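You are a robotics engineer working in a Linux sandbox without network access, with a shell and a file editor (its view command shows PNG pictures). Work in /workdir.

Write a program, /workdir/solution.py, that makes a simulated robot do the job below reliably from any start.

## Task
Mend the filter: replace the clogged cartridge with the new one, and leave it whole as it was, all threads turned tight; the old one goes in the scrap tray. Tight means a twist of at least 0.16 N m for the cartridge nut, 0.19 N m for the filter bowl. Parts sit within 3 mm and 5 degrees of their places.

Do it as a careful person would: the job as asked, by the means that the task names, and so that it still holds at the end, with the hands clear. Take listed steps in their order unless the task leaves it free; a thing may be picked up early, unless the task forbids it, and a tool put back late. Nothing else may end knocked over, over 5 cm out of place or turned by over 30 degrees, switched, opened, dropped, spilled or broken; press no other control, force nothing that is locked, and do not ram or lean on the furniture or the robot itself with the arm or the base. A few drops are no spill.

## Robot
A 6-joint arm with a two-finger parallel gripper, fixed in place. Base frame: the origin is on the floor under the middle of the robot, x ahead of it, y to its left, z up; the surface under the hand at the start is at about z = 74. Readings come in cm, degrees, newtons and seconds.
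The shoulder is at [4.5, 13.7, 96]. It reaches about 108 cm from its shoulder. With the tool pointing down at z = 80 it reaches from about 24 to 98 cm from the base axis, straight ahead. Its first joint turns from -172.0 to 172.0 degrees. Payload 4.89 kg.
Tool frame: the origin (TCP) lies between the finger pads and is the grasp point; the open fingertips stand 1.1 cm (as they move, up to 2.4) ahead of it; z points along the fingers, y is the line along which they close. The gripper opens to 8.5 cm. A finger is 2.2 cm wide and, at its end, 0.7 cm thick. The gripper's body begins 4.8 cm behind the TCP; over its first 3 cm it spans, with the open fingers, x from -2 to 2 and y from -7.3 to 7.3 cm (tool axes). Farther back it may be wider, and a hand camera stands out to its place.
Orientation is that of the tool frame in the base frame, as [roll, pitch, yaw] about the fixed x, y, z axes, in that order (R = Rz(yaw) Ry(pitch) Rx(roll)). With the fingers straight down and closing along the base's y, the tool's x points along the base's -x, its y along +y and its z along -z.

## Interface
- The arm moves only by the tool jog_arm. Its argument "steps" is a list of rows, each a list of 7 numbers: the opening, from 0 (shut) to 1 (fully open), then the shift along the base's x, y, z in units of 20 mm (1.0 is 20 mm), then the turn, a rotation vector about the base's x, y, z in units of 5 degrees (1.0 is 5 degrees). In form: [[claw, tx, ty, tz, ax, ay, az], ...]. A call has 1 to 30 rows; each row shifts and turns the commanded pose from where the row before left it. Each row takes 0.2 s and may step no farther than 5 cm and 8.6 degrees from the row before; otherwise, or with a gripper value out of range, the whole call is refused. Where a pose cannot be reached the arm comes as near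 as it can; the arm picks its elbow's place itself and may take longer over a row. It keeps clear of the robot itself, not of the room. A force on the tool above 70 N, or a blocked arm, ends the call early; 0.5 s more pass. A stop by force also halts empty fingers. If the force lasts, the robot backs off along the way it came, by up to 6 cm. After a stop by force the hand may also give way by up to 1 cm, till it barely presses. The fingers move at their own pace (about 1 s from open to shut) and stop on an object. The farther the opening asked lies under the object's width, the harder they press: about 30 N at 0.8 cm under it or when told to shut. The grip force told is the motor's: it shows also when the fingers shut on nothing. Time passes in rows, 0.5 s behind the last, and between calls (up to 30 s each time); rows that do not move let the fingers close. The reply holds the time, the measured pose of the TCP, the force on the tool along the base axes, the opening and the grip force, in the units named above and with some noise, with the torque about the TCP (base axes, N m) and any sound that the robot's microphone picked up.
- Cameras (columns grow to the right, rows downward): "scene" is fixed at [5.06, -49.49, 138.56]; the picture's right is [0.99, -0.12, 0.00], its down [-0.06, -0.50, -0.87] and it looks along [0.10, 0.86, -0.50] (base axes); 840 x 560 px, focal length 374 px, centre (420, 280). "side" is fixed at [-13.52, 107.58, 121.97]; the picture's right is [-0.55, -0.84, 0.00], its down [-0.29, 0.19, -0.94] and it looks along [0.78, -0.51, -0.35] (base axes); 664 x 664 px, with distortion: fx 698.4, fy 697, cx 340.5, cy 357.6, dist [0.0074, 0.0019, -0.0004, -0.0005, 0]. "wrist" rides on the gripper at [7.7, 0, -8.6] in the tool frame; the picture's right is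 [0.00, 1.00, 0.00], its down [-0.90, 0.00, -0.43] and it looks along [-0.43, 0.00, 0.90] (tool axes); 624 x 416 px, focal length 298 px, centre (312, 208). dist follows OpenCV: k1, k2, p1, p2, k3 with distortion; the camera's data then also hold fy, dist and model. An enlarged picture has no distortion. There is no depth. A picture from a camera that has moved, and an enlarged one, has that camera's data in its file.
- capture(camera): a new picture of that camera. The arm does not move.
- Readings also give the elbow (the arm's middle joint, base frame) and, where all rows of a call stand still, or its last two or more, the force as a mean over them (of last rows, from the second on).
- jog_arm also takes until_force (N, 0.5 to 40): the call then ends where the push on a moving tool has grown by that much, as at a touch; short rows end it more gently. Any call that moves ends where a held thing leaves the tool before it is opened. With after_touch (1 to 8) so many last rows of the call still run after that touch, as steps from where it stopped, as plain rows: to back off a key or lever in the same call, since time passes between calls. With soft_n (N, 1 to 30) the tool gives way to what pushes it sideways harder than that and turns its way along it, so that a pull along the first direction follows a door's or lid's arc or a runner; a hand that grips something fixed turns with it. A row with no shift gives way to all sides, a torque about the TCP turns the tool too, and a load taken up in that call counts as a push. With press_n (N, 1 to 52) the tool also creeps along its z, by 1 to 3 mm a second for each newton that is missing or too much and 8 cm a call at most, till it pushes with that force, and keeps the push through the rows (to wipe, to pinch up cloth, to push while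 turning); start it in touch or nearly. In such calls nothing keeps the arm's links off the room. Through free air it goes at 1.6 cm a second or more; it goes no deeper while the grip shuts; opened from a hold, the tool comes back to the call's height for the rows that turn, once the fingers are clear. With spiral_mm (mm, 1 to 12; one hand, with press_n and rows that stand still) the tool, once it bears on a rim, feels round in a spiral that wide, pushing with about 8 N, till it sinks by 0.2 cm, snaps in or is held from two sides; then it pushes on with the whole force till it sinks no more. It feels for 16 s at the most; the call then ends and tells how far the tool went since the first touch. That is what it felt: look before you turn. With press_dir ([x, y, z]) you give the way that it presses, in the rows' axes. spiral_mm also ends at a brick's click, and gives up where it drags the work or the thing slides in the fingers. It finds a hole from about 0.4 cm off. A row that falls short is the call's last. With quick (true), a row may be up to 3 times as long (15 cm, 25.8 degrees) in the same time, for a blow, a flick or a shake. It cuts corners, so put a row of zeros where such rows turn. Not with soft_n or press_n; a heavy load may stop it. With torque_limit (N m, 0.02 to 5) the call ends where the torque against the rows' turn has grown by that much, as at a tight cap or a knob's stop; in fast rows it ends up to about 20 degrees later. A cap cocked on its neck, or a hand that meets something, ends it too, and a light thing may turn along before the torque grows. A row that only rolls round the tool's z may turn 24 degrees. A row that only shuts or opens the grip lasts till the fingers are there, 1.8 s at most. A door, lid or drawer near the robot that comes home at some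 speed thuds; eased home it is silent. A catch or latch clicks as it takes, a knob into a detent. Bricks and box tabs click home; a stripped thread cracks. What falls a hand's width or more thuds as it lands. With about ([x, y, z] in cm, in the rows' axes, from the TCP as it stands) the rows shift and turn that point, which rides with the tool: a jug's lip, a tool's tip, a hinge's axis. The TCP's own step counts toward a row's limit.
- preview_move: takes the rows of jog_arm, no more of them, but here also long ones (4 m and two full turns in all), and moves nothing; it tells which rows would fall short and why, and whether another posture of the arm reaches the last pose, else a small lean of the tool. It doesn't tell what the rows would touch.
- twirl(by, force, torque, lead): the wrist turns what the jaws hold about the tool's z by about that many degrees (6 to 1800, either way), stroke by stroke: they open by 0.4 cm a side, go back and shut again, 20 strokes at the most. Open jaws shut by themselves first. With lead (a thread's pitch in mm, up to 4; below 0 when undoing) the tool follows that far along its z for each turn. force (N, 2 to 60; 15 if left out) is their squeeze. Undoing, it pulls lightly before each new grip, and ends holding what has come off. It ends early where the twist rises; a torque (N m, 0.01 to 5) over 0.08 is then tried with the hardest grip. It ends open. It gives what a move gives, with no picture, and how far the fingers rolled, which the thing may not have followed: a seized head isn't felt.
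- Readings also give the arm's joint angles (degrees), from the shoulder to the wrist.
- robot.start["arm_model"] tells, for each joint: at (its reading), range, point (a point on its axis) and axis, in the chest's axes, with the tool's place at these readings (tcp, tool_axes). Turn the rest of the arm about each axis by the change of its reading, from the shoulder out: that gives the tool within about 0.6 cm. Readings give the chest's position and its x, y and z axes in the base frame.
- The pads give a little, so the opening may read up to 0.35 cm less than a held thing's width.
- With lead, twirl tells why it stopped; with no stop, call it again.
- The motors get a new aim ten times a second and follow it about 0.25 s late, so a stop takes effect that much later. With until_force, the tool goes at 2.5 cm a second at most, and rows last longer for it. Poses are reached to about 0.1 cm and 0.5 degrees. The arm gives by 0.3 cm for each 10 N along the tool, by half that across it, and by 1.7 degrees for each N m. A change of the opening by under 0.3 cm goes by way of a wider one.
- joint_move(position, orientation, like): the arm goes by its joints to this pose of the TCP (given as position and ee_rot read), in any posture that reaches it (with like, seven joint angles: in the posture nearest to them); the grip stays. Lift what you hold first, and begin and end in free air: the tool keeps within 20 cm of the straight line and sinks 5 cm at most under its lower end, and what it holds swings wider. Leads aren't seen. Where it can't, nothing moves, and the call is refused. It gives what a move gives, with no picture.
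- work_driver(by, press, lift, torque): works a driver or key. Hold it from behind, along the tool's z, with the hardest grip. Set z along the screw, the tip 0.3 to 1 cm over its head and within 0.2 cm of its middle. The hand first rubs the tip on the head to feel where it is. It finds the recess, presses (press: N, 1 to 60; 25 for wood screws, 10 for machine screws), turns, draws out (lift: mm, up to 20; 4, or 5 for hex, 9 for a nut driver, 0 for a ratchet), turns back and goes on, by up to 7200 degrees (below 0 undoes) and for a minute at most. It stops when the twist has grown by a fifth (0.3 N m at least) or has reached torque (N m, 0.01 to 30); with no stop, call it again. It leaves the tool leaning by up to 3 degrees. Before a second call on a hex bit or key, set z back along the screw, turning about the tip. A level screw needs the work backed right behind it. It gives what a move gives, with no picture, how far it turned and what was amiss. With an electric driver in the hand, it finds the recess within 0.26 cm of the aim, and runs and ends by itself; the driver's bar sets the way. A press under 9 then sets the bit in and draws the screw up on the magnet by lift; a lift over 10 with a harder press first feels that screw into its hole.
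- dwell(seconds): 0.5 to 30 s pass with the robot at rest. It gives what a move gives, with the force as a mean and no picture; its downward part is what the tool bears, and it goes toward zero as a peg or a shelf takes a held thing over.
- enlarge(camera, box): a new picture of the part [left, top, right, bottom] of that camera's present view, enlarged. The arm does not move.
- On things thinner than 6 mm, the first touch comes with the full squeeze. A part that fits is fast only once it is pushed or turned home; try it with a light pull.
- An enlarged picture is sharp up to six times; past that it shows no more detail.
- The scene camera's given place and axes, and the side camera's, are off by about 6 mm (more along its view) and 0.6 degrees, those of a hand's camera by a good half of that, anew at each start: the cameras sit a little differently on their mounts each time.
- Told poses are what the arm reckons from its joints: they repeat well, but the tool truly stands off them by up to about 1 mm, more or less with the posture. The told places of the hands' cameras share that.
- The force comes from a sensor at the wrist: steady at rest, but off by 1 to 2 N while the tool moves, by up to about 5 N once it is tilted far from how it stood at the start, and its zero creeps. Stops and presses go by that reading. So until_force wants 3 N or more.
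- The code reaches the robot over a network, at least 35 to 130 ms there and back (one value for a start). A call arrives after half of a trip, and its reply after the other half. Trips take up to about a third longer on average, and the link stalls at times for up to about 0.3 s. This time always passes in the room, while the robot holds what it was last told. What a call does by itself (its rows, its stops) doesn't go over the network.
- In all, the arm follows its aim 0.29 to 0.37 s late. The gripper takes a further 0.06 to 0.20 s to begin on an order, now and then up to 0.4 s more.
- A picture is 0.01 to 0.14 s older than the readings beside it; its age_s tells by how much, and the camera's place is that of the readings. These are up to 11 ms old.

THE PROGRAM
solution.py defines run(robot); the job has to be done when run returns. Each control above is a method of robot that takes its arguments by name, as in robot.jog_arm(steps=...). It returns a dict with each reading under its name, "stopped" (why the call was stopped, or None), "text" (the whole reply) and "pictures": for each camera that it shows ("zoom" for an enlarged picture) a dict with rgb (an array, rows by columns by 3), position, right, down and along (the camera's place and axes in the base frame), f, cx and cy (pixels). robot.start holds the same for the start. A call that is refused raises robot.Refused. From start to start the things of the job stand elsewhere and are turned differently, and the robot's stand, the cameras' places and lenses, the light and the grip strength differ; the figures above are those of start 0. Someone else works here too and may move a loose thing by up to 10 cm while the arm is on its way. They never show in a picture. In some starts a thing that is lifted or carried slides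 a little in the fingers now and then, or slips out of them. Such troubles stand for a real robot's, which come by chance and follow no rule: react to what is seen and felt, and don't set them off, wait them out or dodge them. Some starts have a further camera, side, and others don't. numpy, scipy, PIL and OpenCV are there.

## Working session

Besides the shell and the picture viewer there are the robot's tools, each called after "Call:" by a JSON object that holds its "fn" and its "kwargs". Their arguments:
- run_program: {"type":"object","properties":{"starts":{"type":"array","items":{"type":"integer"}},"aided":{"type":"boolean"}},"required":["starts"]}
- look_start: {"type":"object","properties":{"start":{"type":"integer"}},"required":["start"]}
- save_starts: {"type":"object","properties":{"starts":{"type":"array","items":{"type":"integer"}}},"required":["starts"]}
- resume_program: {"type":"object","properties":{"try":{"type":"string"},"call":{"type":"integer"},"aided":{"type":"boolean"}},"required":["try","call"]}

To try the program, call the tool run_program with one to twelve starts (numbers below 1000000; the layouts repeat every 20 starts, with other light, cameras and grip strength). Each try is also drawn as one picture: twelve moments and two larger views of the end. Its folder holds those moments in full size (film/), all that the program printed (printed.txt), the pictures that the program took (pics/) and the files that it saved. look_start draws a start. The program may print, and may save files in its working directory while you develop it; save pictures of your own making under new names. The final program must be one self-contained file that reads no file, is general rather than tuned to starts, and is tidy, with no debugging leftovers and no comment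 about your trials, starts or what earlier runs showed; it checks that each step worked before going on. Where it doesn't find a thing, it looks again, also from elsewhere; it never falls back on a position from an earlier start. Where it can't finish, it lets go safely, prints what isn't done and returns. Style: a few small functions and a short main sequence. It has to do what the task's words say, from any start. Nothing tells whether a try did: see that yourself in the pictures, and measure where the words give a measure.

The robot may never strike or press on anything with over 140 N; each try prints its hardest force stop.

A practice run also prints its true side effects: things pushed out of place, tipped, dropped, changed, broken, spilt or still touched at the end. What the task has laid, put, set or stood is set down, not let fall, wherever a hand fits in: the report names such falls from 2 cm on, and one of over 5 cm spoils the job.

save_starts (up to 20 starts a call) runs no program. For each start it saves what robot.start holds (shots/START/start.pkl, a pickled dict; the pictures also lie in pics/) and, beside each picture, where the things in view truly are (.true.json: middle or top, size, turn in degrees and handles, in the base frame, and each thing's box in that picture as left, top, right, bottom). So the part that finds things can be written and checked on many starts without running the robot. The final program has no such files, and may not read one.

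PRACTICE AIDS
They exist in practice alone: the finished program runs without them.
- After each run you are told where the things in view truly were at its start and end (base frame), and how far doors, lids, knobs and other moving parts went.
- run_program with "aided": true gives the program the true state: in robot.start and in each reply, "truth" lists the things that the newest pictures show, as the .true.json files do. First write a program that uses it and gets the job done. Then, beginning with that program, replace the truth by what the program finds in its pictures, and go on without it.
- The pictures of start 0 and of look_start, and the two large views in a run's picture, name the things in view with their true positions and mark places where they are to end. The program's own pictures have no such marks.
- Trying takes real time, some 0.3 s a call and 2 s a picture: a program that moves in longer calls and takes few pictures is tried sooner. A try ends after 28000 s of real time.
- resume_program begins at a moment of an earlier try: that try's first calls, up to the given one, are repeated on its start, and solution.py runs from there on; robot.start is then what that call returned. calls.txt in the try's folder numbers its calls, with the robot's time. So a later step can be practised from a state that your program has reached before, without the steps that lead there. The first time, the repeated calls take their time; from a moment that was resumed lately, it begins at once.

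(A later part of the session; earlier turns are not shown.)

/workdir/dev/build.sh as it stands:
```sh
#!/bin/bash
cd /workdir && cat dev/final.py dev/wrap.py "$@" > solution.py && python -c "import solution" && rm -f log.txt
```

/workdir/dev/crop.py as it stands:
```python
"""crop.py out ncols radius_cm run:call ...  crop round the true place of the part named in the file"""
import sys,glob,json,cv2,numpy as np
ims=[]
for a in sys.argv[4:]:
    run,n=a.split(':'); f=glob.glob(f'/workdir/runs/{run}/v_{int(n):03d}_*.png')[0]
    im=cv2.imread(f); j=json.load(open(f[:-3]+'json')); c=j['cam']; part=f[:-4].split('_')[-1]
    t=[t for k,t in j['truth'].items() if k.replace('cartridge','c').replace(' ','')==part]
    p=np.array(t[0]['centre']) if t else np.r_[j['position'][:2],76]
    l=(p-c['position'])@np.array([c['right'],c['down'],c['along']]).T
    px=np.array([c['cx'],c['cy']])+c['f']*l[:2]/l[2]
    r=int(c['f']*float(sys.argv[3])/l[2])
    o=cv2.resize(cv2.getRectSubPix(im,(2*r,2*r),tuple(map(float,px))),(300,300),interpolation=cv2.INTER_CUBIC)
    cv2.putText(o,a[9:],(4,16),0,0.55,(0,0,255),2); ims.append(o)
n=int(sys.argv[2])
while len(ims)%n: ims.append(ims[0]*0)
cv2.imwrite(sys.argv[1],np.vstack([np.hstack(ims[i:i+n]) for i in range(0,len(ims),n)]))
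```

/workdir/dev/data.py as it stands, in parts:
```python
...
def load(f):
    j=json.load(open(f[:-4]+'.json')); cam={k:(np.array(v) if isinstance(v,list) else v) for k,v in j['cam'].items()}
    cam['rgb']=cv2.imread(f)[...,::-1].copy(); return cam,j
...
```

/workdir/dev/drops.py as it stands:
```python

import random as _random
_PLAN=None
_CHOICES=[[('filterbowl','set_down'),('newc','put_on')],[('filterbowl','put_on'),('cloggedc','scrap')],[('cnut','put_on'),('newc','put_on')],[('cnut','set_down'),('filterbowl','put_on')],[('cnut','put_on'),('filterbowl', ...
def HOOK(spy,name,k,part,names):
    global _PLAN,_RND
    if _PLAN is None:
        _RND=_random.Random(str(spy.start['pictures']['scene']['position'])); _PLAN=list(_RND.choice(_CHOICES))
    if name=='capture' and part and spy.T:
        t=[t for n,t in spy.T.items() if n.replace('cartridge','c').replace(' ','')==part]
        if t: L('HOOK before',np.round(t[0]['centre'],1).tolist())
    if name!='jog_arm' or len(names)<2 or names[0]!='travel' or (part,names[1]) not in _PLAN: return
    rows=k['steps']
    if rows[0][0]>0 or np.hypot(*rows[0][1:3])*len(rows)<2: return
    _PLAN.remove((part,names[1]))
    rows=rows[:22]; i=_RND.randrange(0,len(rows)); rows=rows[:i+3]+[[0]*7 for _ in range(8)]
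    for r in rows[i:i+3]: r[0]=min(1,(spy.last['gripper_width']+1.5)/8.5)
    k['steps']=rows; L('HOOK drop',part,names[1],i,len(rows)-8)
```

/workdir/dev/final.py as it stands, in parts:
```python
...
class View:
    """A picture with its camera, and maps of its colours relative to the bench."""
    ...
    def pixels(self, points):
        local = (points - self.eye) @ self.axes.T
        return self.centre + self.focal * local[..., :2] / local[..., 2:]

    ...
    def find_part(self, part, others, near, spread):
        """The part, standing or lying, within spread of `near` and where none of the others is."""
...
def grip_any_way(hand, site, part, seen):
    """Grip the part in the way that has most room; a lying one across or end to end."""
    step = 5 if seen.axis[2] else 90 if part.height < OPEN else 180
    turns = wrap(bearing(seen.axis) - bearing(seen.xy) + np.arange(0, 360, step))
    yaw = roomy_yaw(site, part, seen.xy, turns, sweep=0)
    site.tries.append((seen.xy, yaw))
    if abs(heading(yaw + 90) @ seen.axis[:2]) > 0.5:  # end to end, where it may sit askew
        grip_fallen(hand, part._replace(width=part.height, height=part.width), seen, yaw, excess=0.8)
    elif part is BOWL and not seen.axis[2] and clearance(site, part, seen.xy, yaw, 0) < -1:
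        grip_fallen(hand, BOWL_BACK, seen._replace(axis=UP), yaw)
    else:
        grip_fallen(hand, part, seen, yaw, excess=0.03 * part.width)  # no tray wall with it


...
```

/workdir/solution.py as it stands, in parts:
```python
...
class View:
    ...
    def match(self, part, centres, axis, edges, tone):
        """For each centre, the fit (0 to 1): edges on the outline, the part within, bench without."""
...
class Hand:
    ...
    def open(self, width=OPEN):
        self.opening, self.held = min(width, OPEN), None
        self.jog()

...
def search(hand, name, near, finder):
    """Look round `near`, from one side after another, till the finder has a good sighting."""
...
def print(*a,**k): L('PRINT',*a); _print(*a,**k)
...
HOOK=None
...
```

```bash
cd /workdir && for s in 12 13 14 15 16; do echo == $s; grep -B6 -m1 "slipped out\|did not close" runs/055_start$s/log.txt | cut -c1-250; done; grep -h "open<take<grip_fallen" runs/055_start1*/log.txt | cut -c1-170
```

```text
== 12
115 filterbowl travel<grip_fallen<grip_any_way t235.9 p[52.49, 48.53, 89.88] r[-179.8, 0.1, -138.0] F[-0.3, 0.0, 0.1] Tz0.02 w8.53 g0
116 filterbowl grip_fallen<grip_any_way<pick_up t237.4 p[52.5, 48.49, 89.9] r[179.9, 0.2, 134.7] F[-0.3, 0.0, 0.2] Tz0.01 w8.53 g0
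117 filterbowl open<grip_fallen<grip_any_way t238.5 p[52.5, 48.49, 89.9] r[179.9, 0.2, 134.7] F[-0.4, 0.01, 0.17] Tz0.0 w7.13 g0
118 filterbowl lower<grip_fallen<grip_any_way t243.4 p[52.52, 48.52, 79.65] r[179.9, 0.2, 134.7] F[-0.6, 0.1, 0.3] Tz0.02 w7.13 g0
119 filterbowl open<take<grip_fallen t245.5 p[52.6, 48.58, 80.0] r[179.6, 0.1, 134.7] F[-0.02, 0.66, 2.41] Tz0.03 w4.76 g39
120 filterbowl open<take<grip_fallen t248.0 p[52.64, 48.65, 80.23] r[179.3, 0.1, 134.7] F[-0.14, 0.17, 0.54] Tz0.02 w7.52 g0
PRINT filter bowl: the fingers did not close on it
== 13
172 filterbowl open<grip_fallen<tip t402.6 p[47.69, 38.27, 89.88] r[179.7, -0.3, 44.9] F[0.05, -1.01, -0.64] Tz-0.01 w7.48 g0
173 filterbowl lower<grip_fallen<tip t408.4 p[47.69, 38.29, 77.41] r[179.7, -0.3, 44.9] F[0.6, -0.9, -0.3] Tz0.0 w7.48 g0
174 filterbowl open<take<grip_fallen t410.5 p[47.68, 38.3, 77.46] r[179.7, -0.3, 44.9] F[0.37, -0.94, 1.49] Tz0.0 w5.48 g35
175 filterbowl travel<tip<pick_up t412.6 p[47.68, 38.3, 86.5] r[179.8, -0.4, 44.9] F[0.1, 0.1, 0.2] Tz-0.01 w0.0 g29 stopped in row 8: the held thing left the tool; the commanded pose is now the measured one
176 filterbowl travel<tip<pick_up t416.2 p[47.67, 38.31, 86.43] r[179.8, -0.3, 44.9] F[0.28, -0.73, -0.37] Tz0.0 w0.0 g29
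177 filterbowl open<travel<tip t418.2 p[47.67, 38.31, 86.43] r[179.8, -0.3, 44.9] F[0.42, -0.86, 0.09] Tz0.01 w8.52 g0
PRINT filter bowl: it slipped out of the fingers
== 14
122 filterbowl open<grip_fallen<grip_any_way t277.8 p[67.56, 53.99, 89.96] r[-179.9, 0.1, -135.2] F[-0.36, -0.16, -0.48] Tz0.02 w7.08 g0
123 filterbowl lower<grip_fallen<grip_any_way t282.8 p[67.58, 53.97, 79.68] r[-179.9, 0.1, -135.2] F[0.7, -0.2, -0.1] Tz0.04 w7.08 g0
124 filterbowl open<take<grip_fallen t285.2 p[67.57, 53.98, 79.8] r[180.0, 0.2, -135.2] F[0.07, -0.26, 1.72] Tz0.04 w4.99 g35
125 filterbowl travel<set_down<pick_up t286.4 p[67.58, 53.97, 81.79] r[-179.9, 0.0, -135.2] F[-0.1, -0.4, -1.7] Tz0.04 w0.0 g9 stopped in row 4: the held thing left the tool; the commanded pose is now the measured one
126 filterbowl travel<set_down<pick_up t290.0 p[67.58, 53.97, 81.8] r[-179.8, 0.2, -135.2] F[0.16, 0.1, -0.2] Tz0.03 w0.0 g29
127 filterbowl open<travel<set_down t292.2 p[67.58, 53.97, 81.8] r[-179.8, 0.2, -135.2] F[0.2, -0.02, -0.09] Tz0.02 w8.52 g0
PRINT filter bowl: it slipped out of the fingers
== 15
133 filterbowl open<grip_fallen<tip t284.0 p[45.87, 39.34, 89.96] r[-179.9, 0.2, 44.9] F[-0.62, 0.49, 0.61] Tz-0.01 w7.44 g0
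134 filterbowl lower<grip_fallen<tip t289.9 p[45.88, 39.38, 77.19] r[-179.9, 0.2, 44.9] F[-0.9, 0.2, 0.8] Tz0.01 w7.44 g0
135 filterbowl open<take<grip_fallen t292.0 p[45.88, 39.38, 77.22] r[-180.0, 0.2, 44.9] F[-1.28, 0.12, 2.39] Tz-0.01 w5.61 g37
136 filterbowl travel<tip<pick_up t294.3 p[45.81, 39.37, 86.72] r[180.0, 0.0, 44.9] F[-1.3, 0.2, 0.7] Tz-0.01 w0.0 g30 stopped in row 9: the held thing left the tool; the commanded pose is now the measured one
137 filterbowl travel<tip<pick_up t297.8 p[45.83, 39.38, 86.69] r[180.0, 0.0, 44.9] F[-0.46, 0.35, 0.5] Tz0.0 w0.0 g30
138 filterbowl open<travel<tip t299.9 p[45.83, 39.38, 86.69] r[180.0, 0.0, 44.9] F[-0.56, 0.33, 0.49] Tz0.0 w8.47 g0
PRINT filter bowl: it slipped out of the fingers
== 16
120 filterbowl open<grip_fallen<grip_any_way t244.9 p[37.42, 56.45, 89.91] r[-179.9, 0.1, 149.8] F[0.58, 0.33, 0.33] Tz-0.01 w7.1 g0
121 filterbowl lower<grip_fallen<grip_any_way t249.8 p[37.39, 56.42, 79.6] r[-179.9, 0.1, 149.8] F[0.5, 0.6, 0.3] Tz-0.02 w7.1 g0
122 filterbowl open<take<grip_fallen t251.9 p[37.43, 56.49, 79.78] r[179.9, 0.2, 149.7] F[0.52, 0.42, 2.16] Tz-0.02 w5.03 g40
123 filterbowl travel<set_down<pick_up t254.9 p[37.44, 56.5, 93.01] r[179.8, 0.2, 149.8] F[0.1, 0.8, 0.1] Tz-0.03 w0.0 g30 stopped in row 9: the held thing left the tool; the commanded pose is now the measured one
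124 filterbowl travel<set_down<pick_up t258.5 p[37.44, 56.5, 93.01] r[179.8, 0.2, 149.8] F[0.08, 0.33, -0.38] Tz-0.03 w0.0 g30
125 filterbowl open<travel<set_down t260.6 p[37.44, 56.51, 93.01] r[179.8, 0.2, 149.8] F[0.12, 0.28, -0.33] Tz-0.03 w8.47 g0
PRINT filter bowl: it slipped out of the fingers
119 filterbowl open<take<grip_fallen t245.5 p[52.6, 48.58, 80.0] r[179.6, 0.1, 134.7] F[-0.02, 0.66, 2.41] Tz0.03 w4.76 g39
120 filterbowl open<take<grip_fallen t248.0 p[52.64, 48.65, 80.23] r[179.3, 0.1, 134.7] F[-0.14, 0.17, 0.54] Tz0.02 w7.52 g0
133 filterbowl open<take<grip_fallen t282.8 p[52.21, 47.67, 79.6] r[179.9, 0.2, -45.2] F[-0.31, 0.24, 0.57] Tz0.02 w5.08 g40
154 filterbowl open<take<grip_fallen t342.3 p[56.49, 23.26, 77.37] r[179.8, 0.0, -165.2] F[-0.41, 0.07, 0.48] Tz0.01 w5.56 g40
131 filterbowl open<take<grip_fallen t285.1 p[55.77, 62.82, 79.61] r[179.8, 0.0, -135.1] F[1.28, -0.6, -0.47] Tz-0.01 w5.12 g34
174 filterbowl open<take<grip_fallen t410.5 p[47.68, 38.3, 77.46] r[179.7, -0.3, 44.9] F[0.37, -0.94, 1.49] Tz0.0 w5.48 g35
189 filterbowl open<take<grip_fallen t449.9 p[53.1, 33.33, 77.37] r[-179.9, -0.2, 45.2] F[0.81, -0.53, 0.2] Tz0.0 w5.52 g34
214 filterbowl open<take<grip_fallen t517.6 p[74.83, 37.95, 77.46] r[-179.6, 0.1, -150.2] F[0.2, -0.45, 0.08] Tz0.01 w5.44 g35
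124 filterbowl open<take<grip_fallen t285.2 p[67.57, 53.98, 79.8] r[180.0, 0.2, -135.2] F[0.07, -0.26, 1.72] Tz0.04 w4.99 g35
139 filterbowl open<take<grip_fallen t328.7 p[69.51, 51.88, 77.37] r[180.0, 0.1, 44.7] F[-0.38, -0.23, 0.11] Tz0.03 w5.52 g35
116 filterbowl open<take<grip_fallen t241.4 p[39.89, 62.56, 79.79] r[180.0, 0.1, -45.1] F[-0.98, 0.08, 1.88] Tz0.0 w4.95 g34
135 filterbowl open<take<grip_fallen t292.0 p[45.88, 39.38, 77.22] r[-180.0, 0.2, 44.9] F[-1.28, 0.12, 2.39] Tz-0.01 w5.61 g37
154 filterbowl open<take<grip_fallen t346.2 p[45.7, 42.59, 77.29] r[-179.9, 0.1, 59.8] F[-0.97, 0.04, 2.85] Tz0.0 w5.68 g38
122 filterbowl open<take<grip_fallen t251.9 p[37.43, 56.49, 79.78] r[179.9, 0.2, 149.7] F[0.52, 0.42, 2.16] Tz-0.02 w5.03 g40
136 filterbowl open<take<grip_fallen t292.7 p[43.22, 49.33, 77.4] r[179.8, 0.0, -45.1] F[0.4, 0.18, 0.66] Tz0.0 w5.4 g41
134 filterbowl open<take<grip_fallen t310.4 p[49.05, 59.88, 79.59] r[-179.9, 0.2, -45.2] F[0.29, 0.36, -0.24] Tz-0.01 w5.12 g27
157 filterbowl open<take<grip_fallen t380.9 p[64.53, 27.66, 77.48] r[179.9, 0.2, -150.5] F[0.09, 0.28, 0.12] Tz0.0 w5.68 g27
```

```bash
cd /workdir && sed -i 's/excess=0.03 \* part.width/excess=0.045 * part.width/' dev/final.py && dev/build.sh dev/hemmed.py
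```

```text
(no output)
```

Call:
{"fn": "run_program", "kwargs": {"starts": [12,13,14,15,16,17,18,19,20,21,22,23], "aided": true}}

```text
start 12: the program ran to its end; ended at 447 s after 227 calls; force stops 0; side effects: none; picture: runs/056_start12/film.png
truly, at the start (base frame, cm): new cartridge middle [55.5, 34.4, 76.7], turned -179.0 degrees; cartridge nut middle [70.0, 34.7, 83.8], turned -45.0 degrees; filter bowl middle [70.0, 34.7, 81.8], turned -45.0 degrees; clogged cartridge middle [70.0, 34.7, 80.1], turned -45.0 degrees
truly, at the end (base frame, cm): new cartridge middle [55.5, 34.4, 76.7], turned -179.0 degrees; cartridge nut middle [67.6, 10.3, 74.9], turned -86.0 degrees; filter bowl middle [62.1, 23.5, 78.4], turned -2.0 degrees; clogged cartridge middle [70.0, 34.7, 80.1], turned -45.0 degrees; scrap top [59.4, 55.2, 74.4], turned -42.0 degrees
HOOK cartridge nut long stand [52.9 50.9] 1.2
cartridge nut: it was hemmed in
HOOK holding cartridge nut

start 13: the program ran to its end; ended at 354 s after 166 calls; force stops 0; side effects: none; picture: runs/056_start13/film.png
truly, at the start (base frame, cm): new cartridge middle [62.2, 56.2, 76.7], turned -36.0 degrees; cartridge nut middle [55.9, 48.8, 83.8], turned -45.0 degrees; filter bowl middle [55.9, 48.8, 81.8], turned -45.0 degrees; clogged cartridge middle [55.9, 48.8, 80.1], turned -45.0 degrees; scrap top [45.3, 69.3, 74.4], turned -42.0 degrees
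truly, at the end (base frame, cm): new cartridge middle [38.6, 49.7, 76.7], turned -23.0 degrees; cartridge nut middle [55.9, 48.8, 83.8], turned -45.0 degrees; filter bowl middle [47.2, 39.0, 78.4], turned 6.0 degrees; clogged cartridge middle [55.9, 48.8, 80.1], turned -45.0 degrees; scrap top [45.3, 69.3, 74.4], turned -42.0 degrees
new cartridge: it is not where it was seen
HOOK new cartridge long stand [38.1 64.4] 1.8
new cartridge: it was hemmed in
HOOK holding new cartridge

start 14: the program ran to its end; ended at 330 s after 149 calls; force stops 0; side effects: none; picture: runs/056_start14/film.png
truly, at the start (base frame, cm): new cartridge middle [82.9, 26.3, 76.7], turned -5.0 degrees; cartridge nut middle [70.0, 41.7, 83.8], turned -45.0 degrees; filter bowl middle [70.0, 41.7, 81.8], turned -45.0 degrees; clogged cartridge middle [70.0, 41.7, 80.1], turned -45.0 degrees; scrap top [59.4, 62.2, 74.4], turned -42.0 degrees
truly, at the end (base frame, cm): new cartridge middle [43.2, 61.7, 76.7], turned 67.0 degrees; cartridge nut middle [70.0, 41.7, 83.8], turned -45.0 degrees; filter bowl middle [60.9, 31.8, 78.4], turned -1.0 degrees; clogged cartridge middle [70.0, 41.7, 80.1], turned -45.0 degrees; scrap tray middle [59.4, 62.2, 75.7], turned -42.0 degrees
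HOOK new cartridge long stand [52.  57.9] 1.4
new cartridge: the fingers did not close on it
HOOK holding new cartridge

start 15: the program ran to its end; ended at 461 s after 229 calls; force stops 0; side effects: none; picture: runs/056_start15/film.png
truly, at the start (base frame, cm): new cartridge middle [66.0, 26.4, 76.7], turned 81.0 degrees; cartridge nut middle [55.9, 48.8, 83.8], turned -45.0 degrees; filter bowl middle [55.9, 48.8, 81.8], turned -45.0 degrees; clogged cartridge middle [55.9, 48.8, 80.1], turned -45.0 degrees; scrap top [45.3, 69.3, 74.4], turned -42.0 degrees
truly, at the end (base frame, cm): new cartridge middle [66.0, 26.4, 76.7], turned 81.0 degrees; cartridge nut middle [38.0, 51.6, 74.9], turned -146.0 degrees; filter bowl middle [46.0, 39.9, 78.4], turned 10.0 degrees; clogged cartridge middle [55.9, 48.8, 80.1], turned -45.0 degrees; scrap top [44.9, 69.7, 74.4], turned -42.0 degrees
HOOK cartridge nut short lay [51.  60.7] 0.8
cartridge nut: it was hemmed in
HOOK holding cartridge nut

start 16: the program ran to its end; ended at 305 s after 147 calls; force stops 0; side effects: none; picture: runs/056_start16/film.png
truly, at the start (base frame, cm): new cartridge middle [55.9, 30.1, 76.7], turned -74.0 degrees; cartridge nut middle [55.9, 41.7, 83.8], turned -45.0 degrees; filter bowl middle [55.9, 41.7, 81.8], turned -45.0 degrees; clogged cartridge middle [55.9, 41.7, 80.1], turned -45.0 degrees; scrap top [45.3, 62.2, 74.4], turned -42.0 degrees
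truly, at the end (base frame, cm): new cartridge middle [55.9, 30.1, 76.7], turned -74.0 degrees; cartridge nut middle [55.9, 41.7, 83.8], turned -45.0 degrees; filter bowl middle [62.6, 54.0, 78.4], turned -25.0 degrees; clogged cartridge middle [55.9, 41.7, 80.1], turned -45.0 degrees; scrap top [45.3, 62.2, 74.4], turned -42.0 degrees; scrap tray middle [45.3, 62.2, 75.7], turned -42.0 degrees; leaflet middle [72.2, 72.9, 87.3], turned -38.0 degrees
HOOK filter bowl short stand [52.8 54.4] 1.3
filter bowl: the fingers did not close on it
HOOK holding filter bowl

start 17: the program ran to its end; ended at 479 s after 234 calls; force stops 0; side effects: none; picture: runs/056_start17/film.png
truly, at the start (base frame, cm): new cartridge middle [53.9, 35.6, 76.7], turned 38.0 degrees; cartridge nut middle [66.5, 45.3, 83.8], turned -45.0 degrees; filter bowl middle [66.5, 45.3, 81.8], turned -45.0 degrees; clogged cartridge middle [66.5, 45.3, 80.1], turned -45.0 degrees; scrap top [55.8, 65.8, 74.4], turned -42.0 degrees; scrap tray middle [55.8, 65.8, 75.7], turned -42.0 degrees
truly, at the end (base frame, cm): new cartridge middle [53.9, 35.6, 76.7], turned 38.0 degrees; cartridge nut middle [49.8, 47.7, 74.9], turned -57.0 degrees; filter bowl middle [64.1, 28.3, 78.4], turned -8.0 degrees; clogged cartridge middle [66.5, 45.3, 80.1], turned -45.0 degrees; scrap top [55.8, 65.8, 74.4], turned -42.0 degrees
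HOOK cartridge nut long stand [48.4 62.3] 1.3
cartridge nut: it was hemmed in
HOOK holding cartridge nut

start 18: the program ran to its end; ended at 325 s after 152 calls; force stops 0; side effects: none; picture: runs/056_start18/film.png
truly, at the start (base frame, cm): new cartridge middle [71.1, 23.9, 76.7], turned -98.0 degrees; cartridge nut middle [59.4, 45.3, 83.8], turned -45.0 degrees; filter bowl middle [59.4, 45.3, 81.8], turned -45.0 degrees; clogged cartridge middle [59.4, 45.3, 80.1], turned -45.0 degrees; scrap top [48.8, 65.8, 74.4], turned -42.0 degrees; scrap tray middle [48.8, 65.8, 75.7], turned -42.0 degrees
truly, at the end (base frame, cm): new cartridge middle [42.5, 48.2, 76.7], turned -23.0 degrees; cartridge nut middle [59.4, 45.3, 83.8], turned -45.0 degrees; filter bowl middle [49.2, 36.0, 78.4], turned 8.0 degrees; clogged cartridge middle [59.4, 45.3, 80.1], turned -45.0 degrees; scrap top [48.8, 65.8, 74.4], turned -42.0 degrees
HOOK new cartridge filter stand [52.8 40.9] 1.9
new cartridge: it was hemmed in
HOOK holding new cartridge

start 19: the program ran to its end; ended at 335 s after 152 calls; force stops 0; side effects: none; picture: runs/056_start19/film.png
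truly, at the start (base frame, cm): new cartridge middle [73.1, 40.4, 76.7], turned 40.0 degrees; cartridge nut middle [66.5, 52.3, 83.8], turned -45.0 degrees; filter bowl middle [66.5, 52.3, 81.8], turned -45.0 degrees; clogged cartridge middle [66.5, 52.3, 80.1], turned -45.0 degrees; scrap top [55.9, 72.8, 74.4], turned -42.0 degrees
truly, at the end (base frame, cm): new cartridge middle [49.3, 55.6, 76.7], turned -69.0 degrees; cartridge nut middle [66.5, 52.3, 83.8], turned -45.0 degrees; filter bowl middle [55.9, 43.7, 78.4], turned 1.0 degrees; clogged cartridge middle [66.5, 52.3, 80.1], turned -45.0 degrees; scrap top [55.9, 72.8, 74.4], turned -42.0 degrees
HOOK new cartridge part stand [59.1 38.6] 1.6
new cartridge: it was hemmed in
HOOK holding new cartridge

start 20: the program ran to its end; ended at 696 s after 321 calls; force stops 0; side effects: none; picture: runs/056_start20/film.png
truly, at the start (base frame, cm): new cartridge middle [59.7, 44.4, 76.7], turned 164.0 degrees; cartridge nut middle [62.9, 55.9, 83.8], turned -45.0 degrees; filter bowl middle [62.9, 55.9, 81.8], turned -45.0 degrees; clogged cartridge middle [62.9, 55.9, 80.1], turned -45.0 degrees; scrap top [52.3, 76.4, 74.4], turned -42.0 degrees
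truly, at the end (base frame, cm): new cartridge middle [59.7, 44.4, 76.7], turned 164.0 degrees; cartridge nut middle [47.5, 38.3, 74.9], turned 55.0 degrees; filter bowl middle [50.1, 50.5, 78.4], turned 4.0 degrees; clogged cartridge middle [62.9, 55.9, 80.1], turned -45.0 degrees; scrap top [52.3, 76.4, 74.4], turned -42.0 degrees
HOOK cartridge nut part lay [47.6 44.8] 1.4
cartridge nut: it was hemmed in
cartridge nut: it stood on its head
cartridge nut: the fingers did not close on it
cartridge nut: the fingers did not close on it
cartridge nut: it lay on its side
HOOK holding cartridge nut

start 21: the program ran to its end; ended at 310 s after 152 calls; force stops 0; side effects: none; picture: runs/056_start21/film.png
truly, at the start (base frame, cm): new cartridge middle [79.4, 37.8, 76.7], turned 1.0 degrees; cartridge nut middle [62.9, 41.7, 83.8], turned -45.0 degrees; filter bowl middle [62.9, 41.7, 81.8], turned -45.0 degrees; clogged cartridge middle [62.9, 41.7, 80.1], turned -45.0 degrees; scrap top [52.3, 62.2, 74.4], turned -42.0 degrees
truly, at the end (base frame, cm): new cartridge middle [79.4, 37.8, 76.7], turned 1.0 degrees; cartridge nut middle [62.9, 41.7, 83.8], turned -45.0 degrees; filter bowl middle [46.1, 42.5, 78.4], turned 72.0 degrees; clogged cartridge middle [62.9, 41.7, 80.1], turned -45.0 degrees; scrap top [52.3, 62.2, 74.4], turned -42.0 degrees
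HOOK filter bowl filter stand [57.5 36. ] 0.9
filter bowl: it was hemmed in
HOOK holding filter bowl

start 22: the program ran to its end; ended at 428 s after 213 calls; force stops 0; side effects: none; picture: runs/056_start22/film.png
truly, at the start (base frame, cm): new cartridge middle [89.3, 33.8, 76.7], turned 28.0 degrees; cartridge nut middle [70.0, 41.7, 83.8], turned -45.0 degrees; filter bowl middle [70.0, 41.7, 81.8], turned -45.0 degrees; clogged cartridge middle [70.0, 41.7, 80.1], turned -45.0 degrees; scrap top [59.4, 62.2, 74.4], turned -42.0 degrees
truly, at the end (base frame, cm): new cartridge middle [89.3, 33.8, 76.7], turned 28.0 degrees; cartridge nut middle [56.9, 38.7, 74.9], turned 4.0 degrees; filter bowl middle [60.8, 31.7, 78.4], turned 0.0 degrees; clogged cartridge middle [70.0, 41.7, 80.1], turned -45.0 degrees; scrap top [59.4, 62.2, 74.4], turned -42.0 degrees
HOOK cartridge nut filter lay [64.2 35.7] 1.6
HOOK holding cartridge nut

start 23: the program ran to its end; ended at 315 s after 155 calls; force stops 0; side effects: none; picture: runs/056_start23/film.png
truly, at the start (base frame, cm): new cartridge middle [69.4, 24.3, 76.7], turned -125.0 degrees; cartridge nut middle [66.5, 45.3, 83.8], turned -45.0 degrees; filter bowl middle [66.5, 45.3, 81.8], turned -45.0 degrees; clogged cartridge middle [66.5, 45.3, 80.1], turned -45.0 degrees; scrap top [55.9, 65.8, 74.4], turned -42.0 degrees
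truly, at the end (base frame, cm): new cartridge middle [49.1, 49.1, 76.7], turned -50.0 degrees; cartridge nut middle [66.5, 45.3, 83.8], turned -45.0 degrees; filter bowl middle [55.6, 36.8, 78.4], turned 2.0 degrees; clogged cartridge middle [66.5, 45.3, 80.1], turned -45.0 degrees; scrap top [55.9, 65.8, 74.4], turned -42.0 degrees; scrap tray middle [55.9, 65.8, 75.7], turned -42.0 degrees
HOOK new cartridge long stand [49.5 60.4] 1.3
new cartridge: it was hemmed in
HOOK holding new cartridge
```

```bash
cd /workdir && grep -B9 "did not close" runs/056_start20/log.txt | cut -c1-190; python dev/crop.py m.png 4 4 $(grep "see_below.*PIC" runs/056_start20/log.txt | tail -8 | awk '{printf "056_start20:%s ",$1}'); dev/build.sh dev/drops.py
```

```text
   = find_part [0.65, [29.98, 73.83], [0.0, 0.0, 1.0]] cpu0.3
247 cnut lower<pick_up t516.4 p[29.55, 73.96, 78.88] r[179.7, 0.1, -71.9] F[-0.5, 0.4, 0.7] Tz0.02 w8.52 g0
248 cnut look<see_below<pick_up PIC
   = find_part [0.91, [29.78, 73.78], [0.0, 0.0, 1.0]] cpu0.3
249 cnut pick_up t517.7 p[29.73, 73.85, 78.9] r[179.7, 0.1, -71.9] F[-0.6, 0.5, 0.1] Tz0.01 w8.52 g0
250 cnut open<grip_crosswise<pick_up t519.2 p[29.74, 73.85, 78.9] r[179.7, 0.1, -71.9] F[-0.5, 0.58, 0.03] Tz0.01 w4.85 g0
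251 cnut lower<grip_crosswise<pick_up t521.0 p[29.75, 73.86, 76.52] r[179.7, 0.1, -71.9] F[-0.4, -0.1, 0.4] Tz0.01 w4.85 g0
252 cnut open<take<grip_crosswise t522.5 p[29.75, 73.86, 76.52] r[179.7, 0.1, -71.9] F[-0.31, 0.04, 0.64] Tz0.02 w2.71 g35
253 cnut open<take<grip_crosswise t523.8 p[29.75, 73.86, 76.52] r[179.7, 0.1, -71.9] F[-0.3, 0.02, 0.57] Tz0.01 w4.92 g0
PRINT cartridge nut: the fingers did not close on it
--
   = find_part [0.68, [29.93, 73.81], [0.0, 0.0, 1.0]] cpu0.3
260 cnut lower<pick_up t548.8 p[29.55, 73.8, 78.76] r[179.7, -0.1, -41.9] F[-0.1, 0.1, 0.5] Tz0.01 w8.52 g0
261 cnut look<see_below<pick_up PIC
   = find_part [0.87, [29.71, 73.85], [0.0, 0.0, 1.0]] cpu0.3
262 cnut pick_up t550.2 p[29.63, 73.81, 78.79] r[179.8, -0.1, -41.9] F[-0.1, 0.1, 0.0] Tz-0.01 w8.52 g0
263 cnut open<grip_crosswise<pick_up t551.7 p[29.63, 73.81, 78.79] r[179.8, -0.1, -41.9] F[-0.11, 0.07, 0.07] Tz-0.01 w4.92 g0
264 cnut lower<grip_crosswise<pick_up t553.4 p[29.65, 73.83, 76.51] r[179.7, -0.1, -41.9] F[-0.4, 0.2, 0.3] Tz0.01 w4.92 g0
265 cnut open<take<grip_crosswise t554.9 p[29.65, 73.83, 76.51] r[179.8, -0.1, -41.9] F[-0.5, 0.35, 0.53] Tz0.01 w1.8 g36
266 cnut open<take<grip_crosswise t556.3 p[29.65, 73.83, 76.5] r[179.7, -0.1, -41.9] F[-0.46, 0.32, 0.54] Tz0.0 w4.85 g0
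PRINT cartridge nut: the fingers did not close on it
```

Call:
{"fn": "run_program", "kwargs": {"starts": [24,25,26,27,28,29,30,31,33,100,101,102], "aided": true}}

```text
start 24: the program ran to its end; ended at 1131 s after 518 calls; force stops 0; side effects: none; picture: runs/057_start24/film.png
truly, at the start (base frame, cm): new cartridge middle [84.3, 40.1, 76.7], turned 127.0 degrees; cartridge nut middle [66.5, 45.3, 83.8], turned -45.0 degrees; filter bowl middle [66.5, 45.3, 81.8], turned -45.0 degrees; clogged cartridge middle [66.5, 45.3, 80.1], turned -45.0 degrees; scrap top [55.9, 65.8, 74.4], turned -42.0 degrees
truly, at the end (base frame, cm): new cartridge middle [66.5, 45.3, 80.1], turned -35.0 degrees; cartridge nut middle [66.5, 45.3, 83.8], turned -123.0 degrees; filter bowl middle [66.5, 45.3, 81.8], turned 133.0 degrees; clogged cartridge middle [55.9, 65.9, 77.1], turned -22.0 degrees; scrap top [55.9, 65.8, 74.4], turned -42.0 degrees; scrap tray middle [55.9, 65.8, 75.7], turned -42.0 degrees
cartridge nut: it slipped out of the fingers
cartridge nut, on the filter: the fingers did not close on it
cartridge nut: it stood on its head
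cartridge nut: it lay on its side
filter bowl: it slipped out of the fingers
filter bowl, on the filter: the fingers did not close on it
filter bowl: it lay on its side

start 25: the program ran to its end; ended at 890 s after 410 calls; force stops 0; side effects: none; picture: runs/057_start25/film.png
truly, at the start (base frame, cm): new cartridge middle [71.3, 35.8, 76.7], turned 94.0 degrees; cartridge nut middle [77.1, 41.7, 83.8], turned -45.0 degrees; filter bowl middle [77.1, 41.7, 81.8], turned -45.0 degrees; clogged cartridge middle [77.1, 41.7, 80.1], turned -45.0 degrees; scrap top [66.5, 62.2, 74.4], turned -42.0 degrees
truly, at the end (base frame, cm): new cartridge middle [77.1, 41.7, 80.1], turned -93.0 degrees; cartridge nut middle [77.1, 41.7, 83.8], turned 48.0 degrees; filter bowl middle [77.1, 41.7, 81.8], turned -52.0 degrees; clogged cartridge middle [67.3, 63.3, 76.0], turned 133.0 degrees; scrap top [66.5, 62.2, 74.4], turned -42.0 degrees; scrap tray middle [66.5, 62.2, 75.7], turned -42.0 degrees
clogged cartridge: it slipped out of the fingers
clogged cartridge, on the filter: the fingers did not close on it
filter bowl: it slipped out of the fingers
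filter bowl, on the filter: the fingers did not close on it

start 26: the program ran to its end; ended at 1003 s after 445 calls; force stops 0; side effects: none; picture: runs/057_start26/film.png
truly, at the start (base frame, cm): new cartridge middle [78.1, 31.6, 76.7], turned 150.0 degrees; cartridge nut middle [70.0, 48.8, 83.8], turned -45.0 degrees; filter bowl middle [70.0, 48.8, 81.8], turned -45.0 degrees; clogged cartridge middle [70.0, 48.8, 80.1], turned -45.0 degrees; scrap top [59.4, 69.3, 74.4], turned -42.0 degrees
truly, at the end (base frame, cm): new cartridge middle [70.0, 48.8, 80.1], turned -8.0 degrees; cartridge nut middle [70.0, 48.8, 83.8], turned 48.0 degrees; filter bowl middle [70.0, 48.8, 81.8], turned -148.0 degrees; clogged cartridge middle [59.4, 70.3, 76.0], turned -130.0 degrees; scrap top [59.0, 69.7, 74.4], turned -43.0 degrees; scrap tray middle [59.0, 69.7, 75.7], turned -43.0 degrees
clogged cartridge: it slipped out of the fingers
clogged cartridge, on the filter: the fingers did not close on it
filter bowl: it slipped out of the fingers
filter bowl, on the filter: the fingers did not close on it
filter bowl: it lay on its side

start 27: the program ran to its end; ended at 928 s after 430 calls; force stops 0; side effects: none; picture: runs/057_start27/film.png
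truly, at the start (base frame, cm): new cartridge middle [75.4, 30.3, 76.7], turned 71.0 degrees; cartridge nut middle [62.9, 41.7, 83.8], turned -45.0 degrees; filter bowl middle [62.9, 41.7, 81.8], turned -45.0 degrees; clogged cartridge middle [62.9, 41.7, 80.1], turned -45.0 degrees; scrap top [52.3, 62.2, 74.4], turned -42.0 degrees
truly, at the end (base frame, cm): new cartridge middle [62.9, 41.8, 80.1], turned -85.0 degrees; cartridge nut middle [62.9, 41.7, 83.8], turned 1.0 degrees; filter bowl middle [62.9, 41.7, 81.8], turned 146.0 degrees; clogged cartridge middle [52.6, 62.5, 77.1], turned -21.0 degrees; scrap top [52.3, 62.2, 74.4], turned -42.0 degrees; scrap tray middle [52.3, 62.2, 75.7], turned -42.0 degrees
filter bowl: it slipped out of the fingers
cartridge nut: it slipped out of the fingers

start 28: the program ran to its end; ended at 1512 s after 632 calls; force stops 0; side effects: vf nut is still touched; picture: runs/057_start28/film.png
truly, at the start (base frame, cm): new cartridge middle [50.5, 42.6, 76.7], turned 165.0 degrees; cartridge nut middle [62.9, 34.6, 83.8], turned -45.0 degrees; filter bowl middle [62.9, 34.6, 81.8], turned -45.0 degrees; clogged cartridge middle [62.9, 34.6, 80.1], turned -45.0 degrees; scrap top [52.3, 55.2, 74.4], turned -42.0 degrees
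truly, at the end (base frame, cm): new cartridge middle [63.0, 34.6, 80.1], turned 30.0 degrees; cartridge nut middle [14.6, -6.8, 5.9], turned -35.0 degrees; filter bowl middle [43.5, 33.2, 78.4], turned 71.0 degrees; clogged cartridge middle [52.5, 55.4, 77.1], turned -18.0 degrees; scrap top [52.3, 55.2, 74.4], turned -42.0 degrees; scrap tray middle [52.3, 55.2, 75.7], turned -42.0 degrees
filter bowl: it slipped out of the fingers
new cartridge: it is not where it was seen
cartridge nut: it slipped out of the fingers
cartridge nut, on the filter: the fingers did not close on it
cartridge nut: the fingers did not close on it
cartridge nut: the fingers did not close on it
cartridge nut: the fingers did not close on it
cartridge nut: it is not where it was seen
cartridge nut: the fingers did not close on it
cartridge nut: it is not where it was seen
cartridge nut: the fingers did not close on it
cartridge nut: it is not where it was seen
cartridge nut: the fingers did not close on it
cartridge nut: the fingers did not close on it
cartridge nut: the fingers did not close on it
cartridge nut: the fingers did not close on it
cartridge nut: the fingers did not close on it
Stopped: too many mishaps with the cartridge nut. Not done: mount the cartridge nut, mount the filter bowl

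start 29: the program ran to its end; ended at 1607 s after 689 calls; force stops 0; side effects: none; picture: runs/057_start29/film.png
truly, at the start (base frame, cm): new cartridge middle [51.1, 36.7, 76.7], turned 43.0 degrees; cartridge nut middle [59.4, 45.3, 83.8], turned -45.0 degrees; filter bowl middle [59.4, 45.3, 81.8], turned -45.0 degrees; clogged cartridge middle [59.4, 45.3, 80.1], turned -45.0 degrees; scrap top [48.8, 65.8, 74.4], turned -42.0 degrees
truly, at the end (base frame, cm): new cartridge middle [59.4, 45.3, 80.1], turned 23.0 degrees; cartridge nut middle [95.2, -0.4, 75.3], turned -11.0 degrees; filter bowl middle [42.4, 47.4, 78.4], turned 14.0 degrees; clogged cartridge middle [49.1, 66.1, 77.1], turned -21.0 degrees; scrap top [48.8, 65.8, 74.4], turned -42.0 degrees; scrap tray middle [48.8, 65.8, 75.7], turned -42.0 degrees
new cartridge: it slipped out of the fingers
new cartridge: it is not where it was seen
new cartridge: it slipped out of the fingers
new cartridge, on the filter: the fingers did not close on it
new cartridge: the fingers did not close on it
new cartridge: it lay on its side
cartridge nut: it slipped out of the fingers
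cartridge nut, on the filter: the fingers did not close on it
cartridge nut: it is not where it was seen
cartridge nut, on the filter: the fingers did not close on it
cartridge nut: it is not where it was seen
cartridge nut, on the filter: the fingers did not close on it
cartridge nut: the fingers did not close on it
cartridge nut: it is not where it was seen
cartridge nut: the fingers did not close on it
cartridge nut: it is not where it was seen
cartridge nut: the fingers did not close on it
cartridge nut: it is not where it was seen
cartridge nut: it is not where it was seen
cartridge nut: it is not where it was seen
cartridge nut: the fingers did not close on it
cartridge nut: it is not where it was seen
cartridge nut: the fingers did not close on it
Stopped: too many mishaps with the cartridge nut. Not done: mount the cartridge nut, mount the filter bowl

start 30: the program ran to its end; ended at 1121 s after 485 calls; force stops 0; side effects: none; picture: runs/057_start30/film.png
truly, at the start (base frame, cm): new cartridge middle [48.7, 31.0, 76.7], turned 91.0 degrees; cartridge nut middle [55.9, 41.7, 83.8], turned -45.0 degrees; filter bowl middle [55.9, 41.7, 81.8], turned -45.0 degrees; clogged cartridge middle [55.9, 41.7, 80.1], turned -45.0 degrees; scrap top [45.3, 62.2, 74.4], turned -42.0 degrees; scrap tray middle [45.3, 62.2, 75.7], turned -42.0 degrees
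truly, at the end (base frame, cm): new cartridge middle [48.7, 31.0, 76.7], turned 91.0 degrees; cartridge nut middle [56.0, 36.8, 78.3], turned -13.0 degrees; filter bowl middle [39.8, 39.3, 78.4], turned 17.0 degrees; clogged cartridge middle [55.9, 41.7, 80.1], turned -45.0 degrees; scrap top [45.3, 62.2, 74.4], turned -42.0 degrees; scrap tray middle [45.3, 62.2, 75.7], turned -42.0 degrees
cartridge nut: it slipped out of the fingers
cartridge nut, on the filter: the fingers did not close on it
cartridge nut: it is not where it was seen
cartridge nut, on the filter: the fingers did not close on it
cartridge nut: it is not where it was seen
cartridge nut, on the filter: the fingers did not close on it
cartridge nut: it is not where it was seen
cartridge nut, on the filter: the fingers did not close on it
cartridge nut: it is not where it was seen
cartridge nut: it is not where it was seen
cartridge nut: it is not where it was seen
cartridge nut: it is not where it was seen
cartridge nut: it is not where it was seen
cartridge nut: it is not where it was seen
cartridge nut: it is not where it was seen
cartridge nut: the fingers did not close on it
cartridge nut: it is not where it was seen
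cartridge nut: the fingers did not close on it
Stopped: too many mishaps with the cartridge nut. Not done: park the cartridge nut, scrap the clogged cartridge, mount the new cartridge, mount the cartridge nut, mount the filter bowl

start 31: the program ran to its end; ended at 905 s after 402 calls; force stops 0; side effects: none; picture: runs/057_start31/film.png
truly, at the start (base frame, cm): new cartridge middle [54.7, 49.1, 76.7], turned -136.0 degrees; cartridge nut middle [66.5, 52.3, 83.8], turned -45.0 degrees; filter bowl middle [66.5, 52.3, 81.8], turned -45.0 degrees; clogged cartridge middle [66.5, 52.3, 80.1], turned -45.0 degrees; scrap top [55.9, 72.8, 74.4], turned -42.0 degrees
truly, at the end (base frame, cm): new cartridge middle [66.5, 52.3, 80.1], turned -5.0 degrees; cartridge nut middle [66.5, 52.3, 83.8], turned 78.0 degrees; filter bowl middle [66.5, 52.3, 81.8], turned -162.0 degrees; clogged cartridge middle [56.0, 72.9, 77.1], turned -24.0 degrees; scrap top [55.9, 72.8, 74.4], turned -42.0 degrees; scrap tray middle [55.9, 72.8, 75.7], turned -42.0 degrees
new cartridge: it slipped out of the fingers
new cartridge, on the filter: the fingers did not close on it
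cartridge nut: it slipped out of the fingers

start 33: the program ran to its end; ended at 1406 s after 589 calls; force stops 0; side effects: none; picture: runs/057_start33/film.png
truly, at the start (base frame, cm): new cartridge middle [62.2, 56.2, 76.7], turned -36.0 degrees; cartridge nut middle [55.9, 48.8, 83.8], turned -45.0 degrees; filter bowl middle [55.9, 48.8, 81.8], turned -45.0 degrees; clogged cartridge middle [55.9, 48.8, 80.1], turned -45.0 degrees; scrap top [45.3, 69.3, 74.4], turned -42.0 degrees
truly, at the end (base frame, cm): new cartridge middle [55.9, 48.8, 80.1], turned -23.0 degrees; cartridge nut middle [55.9, 48.8, 83.8], turned -49.0 degrees; filter bowl middle [55.9, 48.8, 81.8], turned -167.0 degrees; clogged cartridge middle [45.5, 69.7, 77.1], turned -22.0 degrees; scrap top [45.3, 69.3, 74.4], turned -42.0 degrees; scrap tray middle [45.3, 69.3, 75.7], turned -42.0 degrees
new cartridge: it slipped out of the fingers
new cartridge, on the filter: the fingers did not close on it
new cartridge: it was hemmed in
new cartridge: it lay on its side
cartridge nut: it slipped out of the fingers
cartridge nut, on the filter: the fingers did not close on it
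cartridge nut: it lay on its side
cartridge nut: it stood on its head
cartridge nut: it lay on its side

start 100: the program ran to its end; ended at 951 s after 435 calls; force stops 0; side effects: none; picture: runs/057_start100/film.png
truly, at the start (base frame, cm): new cartridge middle [59.7, 44.3, 76.7], turned 164.0 degrees; cartridge nut middle [62.9, 55.9, 83.8], turned -45.0 degrees; filter bowl middle [62.9, 55.9, 81.8], turned -45.0 degrees; clogged cartridge middle [62.9, 55.9, 80.1], turned -45.0 degrees; scrap top [52.3, 76.4, 74.4], turned -42.0 degrees
truly, at the end (base frame, cm): new cartridge middle [63.0, 55.8, 80.1], turned 128.0 degrees; cartridge nut middle [62.9, 55.9, 83.8], turned 175.0 degrees; filter bowl middle [62.9, 55.9, 81.8], turned -170.0 degrees; clogged cartridge middle [52.5, 76.4, 77.1], turned -24.0 degrees; scrap top [52.3, 76.4, 74.4], turned -42.0 degrees; scrap tray middle [52.3, 76.4, 75.7], turned -42.0 degrees
new cartridge: it slipped out of the fingers
new cartridge, on the filter: the fingers did not close on it
new cartridge: it lay on its side
cartridge nut: it slipped out of the fingers

start 101: the program ran to its end; ended at 992 s after 450 calls; force stops 0; side effects: none; picture: runs/057_start101/film.png
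truly, at the start (base frame, cm): new cartridge middle [79.4, 37.8, 76.7], turned 1.0 degrees; cartridge nut middle [62.9, 41.7, 83.8], turned -45.0 degrees; filter bowl middle [62.9, 41.7, 81.8], turned -45.0 degrees; clogged cartridge middle [62.9, 41.7, 80.1], turned -45.0 degrees; scrap top [52.3, 62.2, 74.4], turned -42.0 degrees
truly, at the end (base frame, cm): new cartridge middle [62.9, 41.7, 80.1], turned -148.0 degrees; cartridge nut middle [62.9, 41.7, 83.8], turned 152.0 degrees; filter bowl middle [62.9, 41.7, 81.8], turned -161.0 degrees; clogged cartridge middle [52.4, 62.5, 77.1], turned -21.0 degrees; scrap top [52.3, 62.2, 74.4], turned -42.0 degrees; scrap tray middle [52.3, 62.2, 75.7], turned -42.0 degrees
new cartridge: it slipped out of the fingers
new cartridge, on the filter: the fingers did not close on it
new cartridge: it lay on its side
cartridge nut: it slipped out of the fingers
cartridge nut, on the filter: the fingers did not close on it

start 102: the program ran to its end; ended at 919 s after 418 calls; force stops 0; side effects: none; picture: runs/057_start102/film.png
truly, at the start (base frame, cm): new cartridge middle [89.3, 33.8, 76.7], turned 28.0 degrees; cartridge nut middle [70.0, 41.7, 83.8], turned -45.0 degrees; filter bowl middle [70.0, 41.7, 81.8], turned -45.0 degrees; clogged cartridge middle [70.0, 41.7, 80.1], turned -45.0 degrees; scrap top [59.4, 62.2, 74.4], turned -42.0 degrees
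truly, at the end (base frame, cm): new cartridge middle [70.1, 41.7, 80.1], turned -133.0 degrees; cartridge nut middle [70.0, 41.7, 83.8], turned 42.0 degrees; filter bowl middle [70.0, 41.7, 81.8], turned -49.0 degrees; clogged cartridge middle [57.2, 60.1, 76.1], turned 48.0 degrees; scrap top [59.3, 62.3, 74.4], turned -42.0 degrees; scrap tray middle [59.3, 62.3, 75.7], turned -42.0 degrees
clogged cartridge: it slipped out of the fingers
filter bowl: it slipped out of the fingers
filter bowl: it lay on its side
```

```bash
cd /workdir && python - <<'E'
import glob,re,os,collections
n=0; C=collections.Counter()
for d in sorted(glob.glob('runs/0[2-5]*_start*')):
    src=open(d+'/solution.py').read()
    if 'def HOOK' in src or '_random' in src or 'underside' in src: continue
    p=d+'/printed.txt'
    if not os.path.exists(p): continue
    t=open(p).read(); n+=1
    sl=re.findall(r'^(.*?)(?:, on the filter)?: it slipped',t,re.M)
    for s in sl: C[s]+=1
    if 'Stopped' in t: print('STOP',d,t.strip().split('\n')[-1][:90],sl)
    if os.path.exists(d+'/log.txt'):
        L=open(d+'/log.txt').read().split('\n')
        for i,l in enumerate(L):
            if 'left the tool' in l and ' cnut ' in l:
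                k=[x for x in L[max(0,i-3):i] if re.match(r'\d+ ',x)][-1]
                print(d[5:],re.search(r'\S+ t\S+ p\[.*?\]',l).group(0),'| prev',re.search(r'\S+ t\S+ p\[.*?\]',k).group(0) if 'p[' in k else k)
print(n,C)
E
```

```text
STOP runs/020_start25 Stopped: the cartridge nut does not go to its place. Not done: install the cartridge nut,  []
STOP runs/020_start31 Stopped: cannot see the clogged cartridge. Not done: remove the clogged cartridge, install ['clogged cartridge']
024_start205 travel<put_on<mount t424.4 p[75.45, 34.84, 90.14] | prev travel<put_on<mount t420.5 p[73.41, 24.64, 90.1]
024_start211 travel<put_on<mount t401.2 p[46.61, 59.21, 85.98] | prev open<take<grip_crosswise t399.0 p[46.61, 59.21, 76.6]
STOP runs/025_start219 Stopped: the cartridge nut does not go to its place. Not done: mount the cartridge nut, mo ['cartridge nut']
025_start219 travel<overlook<search t283.6 p[49.96, 50.69, 90.47] | prev travel<set_down<park t282.6 p[49.84, 51.15, 89.99]
026_start205 travel<set_down<park t272.4 p[73.71, 24.47, 90.07] | prev travel<set_down<park t267.3 p[77.06, 41.69, 90.13]
030_start258 lower<set_down<park t263.8 p[42.47, 48.88, 80.06] | prev travel<set_down<park t258.7 p[42.48, 48.81, 90.11]
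STOP runs/044_start243 Stopped too many mishaps with the clogged cartridge []
STOP runs/045_start243 Stopped too many mishaps with the clogged cartridge []
STOP runs/048_start372 Stopped: too many mishaps with the new cartridge. Not done: mount the new cartridge, mount []
STOP runs/049_start372 Stopped: too many mishaps with the new cartridge. Not done: mount the new cartridge, mount []
050_start378 travel<put_on<mount t492.1 p[42.52, 48.77, 86.16] | prev open<take<grip_crosswise t490.0 p[42.58, 48.81, 76.67]
050_start386 travel<put_on<mount t434.1 p[53.65, 51.61, 89.34] | prev open<take<grip_crosswise t431.5 p[53.69, 51.66, 76.72]
140 Counter({'clogged cartridge': 8, 'new cartridge': 8, 'cartridge nut': 7})
```

```bash
cd /workdir && cat > dev/t1.py <<'E'
import sys,glob,json,cv2,numpy as np
sys.path.insert(0,'dev'); import final as F
true=np.array([95.2,-0.4,75.3])
fs=sorted(glob.glob('runs/057_start29/v_*_search_cnut.json'))[2:14]
ims=[]
for f in fs:
    j=json.load(open(f)); p={k:np.array(v) for k,v in j['cam'].items()}; im=cv2.imread(f[:-4]+'png'); p['rgb']=im[...,::-1]
    v=F.View(p,0,j['w']); px=v.pixels(true)
    oth=[(np.array([59.4,45.3]),3.5),(np.array([42.4,47.4]),2.7),(np.array([49.1,66.1]),1.7)]
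    a=v.find_part(F.NUT,oth,np.array([59.4,45.3]),40); b=v.find_part(F.NUT,oth,np.array([59.4,45.3]),75)
    print(f[-22:-17],px.round(),round(a.fit,2),np.round(a.xy,0) if a.fit else None,'|',round(b.fit,2),np.round(b.xy,0))
    if 0<px[0]<624 and 0<px[1]<416: cv2.circle(im,tuple(int(x) for x in px),16,(0,0,255),1); ims.append(im)
g=sorted(glob.glob('runs/057_start30/v_*_search_cnut.png'))[1:3]
ims=(ims+[ims[0]])[:2]+[cv2.imread(f) for f in g]
cv2.imwrite('m.png',np.vstack([np.hstack(ims[:2]),np.hstack(ims[2:])]))
E
python dev/t1.py
```

```text
v_360 [  307. -1167.] 0.21 [57. 51.] | 0.21 [57. 51.]
v_362 [315. 404.] 0.29 [61. 51.] | 0.29 [61. 51.]
v_364 [ 68. 221.] 0.27 [99. 46.] | 0.37 [95.  0.]
v_366 [-46. 259.] 0.29 [57. 51.] | 0.29 [57. 51.]
v_368 [-393.  -30.] 0.31 [57. 51.] | 0.31 [57. 51.]
v_370 [-191.   37.] 0.26 [63. 49.] | 0.26 [63. 49.]
v_372 [ -90. -196.] 0.32 [60. 40.] | 0.32 [60. 40.]
v_374 [298. 461.] 0.29 [54. 47.] | 0.29 [54. 47.]
v_376 [-126.  138.] 0.24 [58. 51.] | 0.24 [58. 51.]
v_389 [314. 406.] 0.31 [64. 49.] | 0.31 [64. 49.]
v_391 [ 67. 219.] 0.26 [61. 40.] | 0.37 [95.  0.]
v_393 [-50. 261.] 0.26 [57. 51.] | 0.26 [57. 51.]
```

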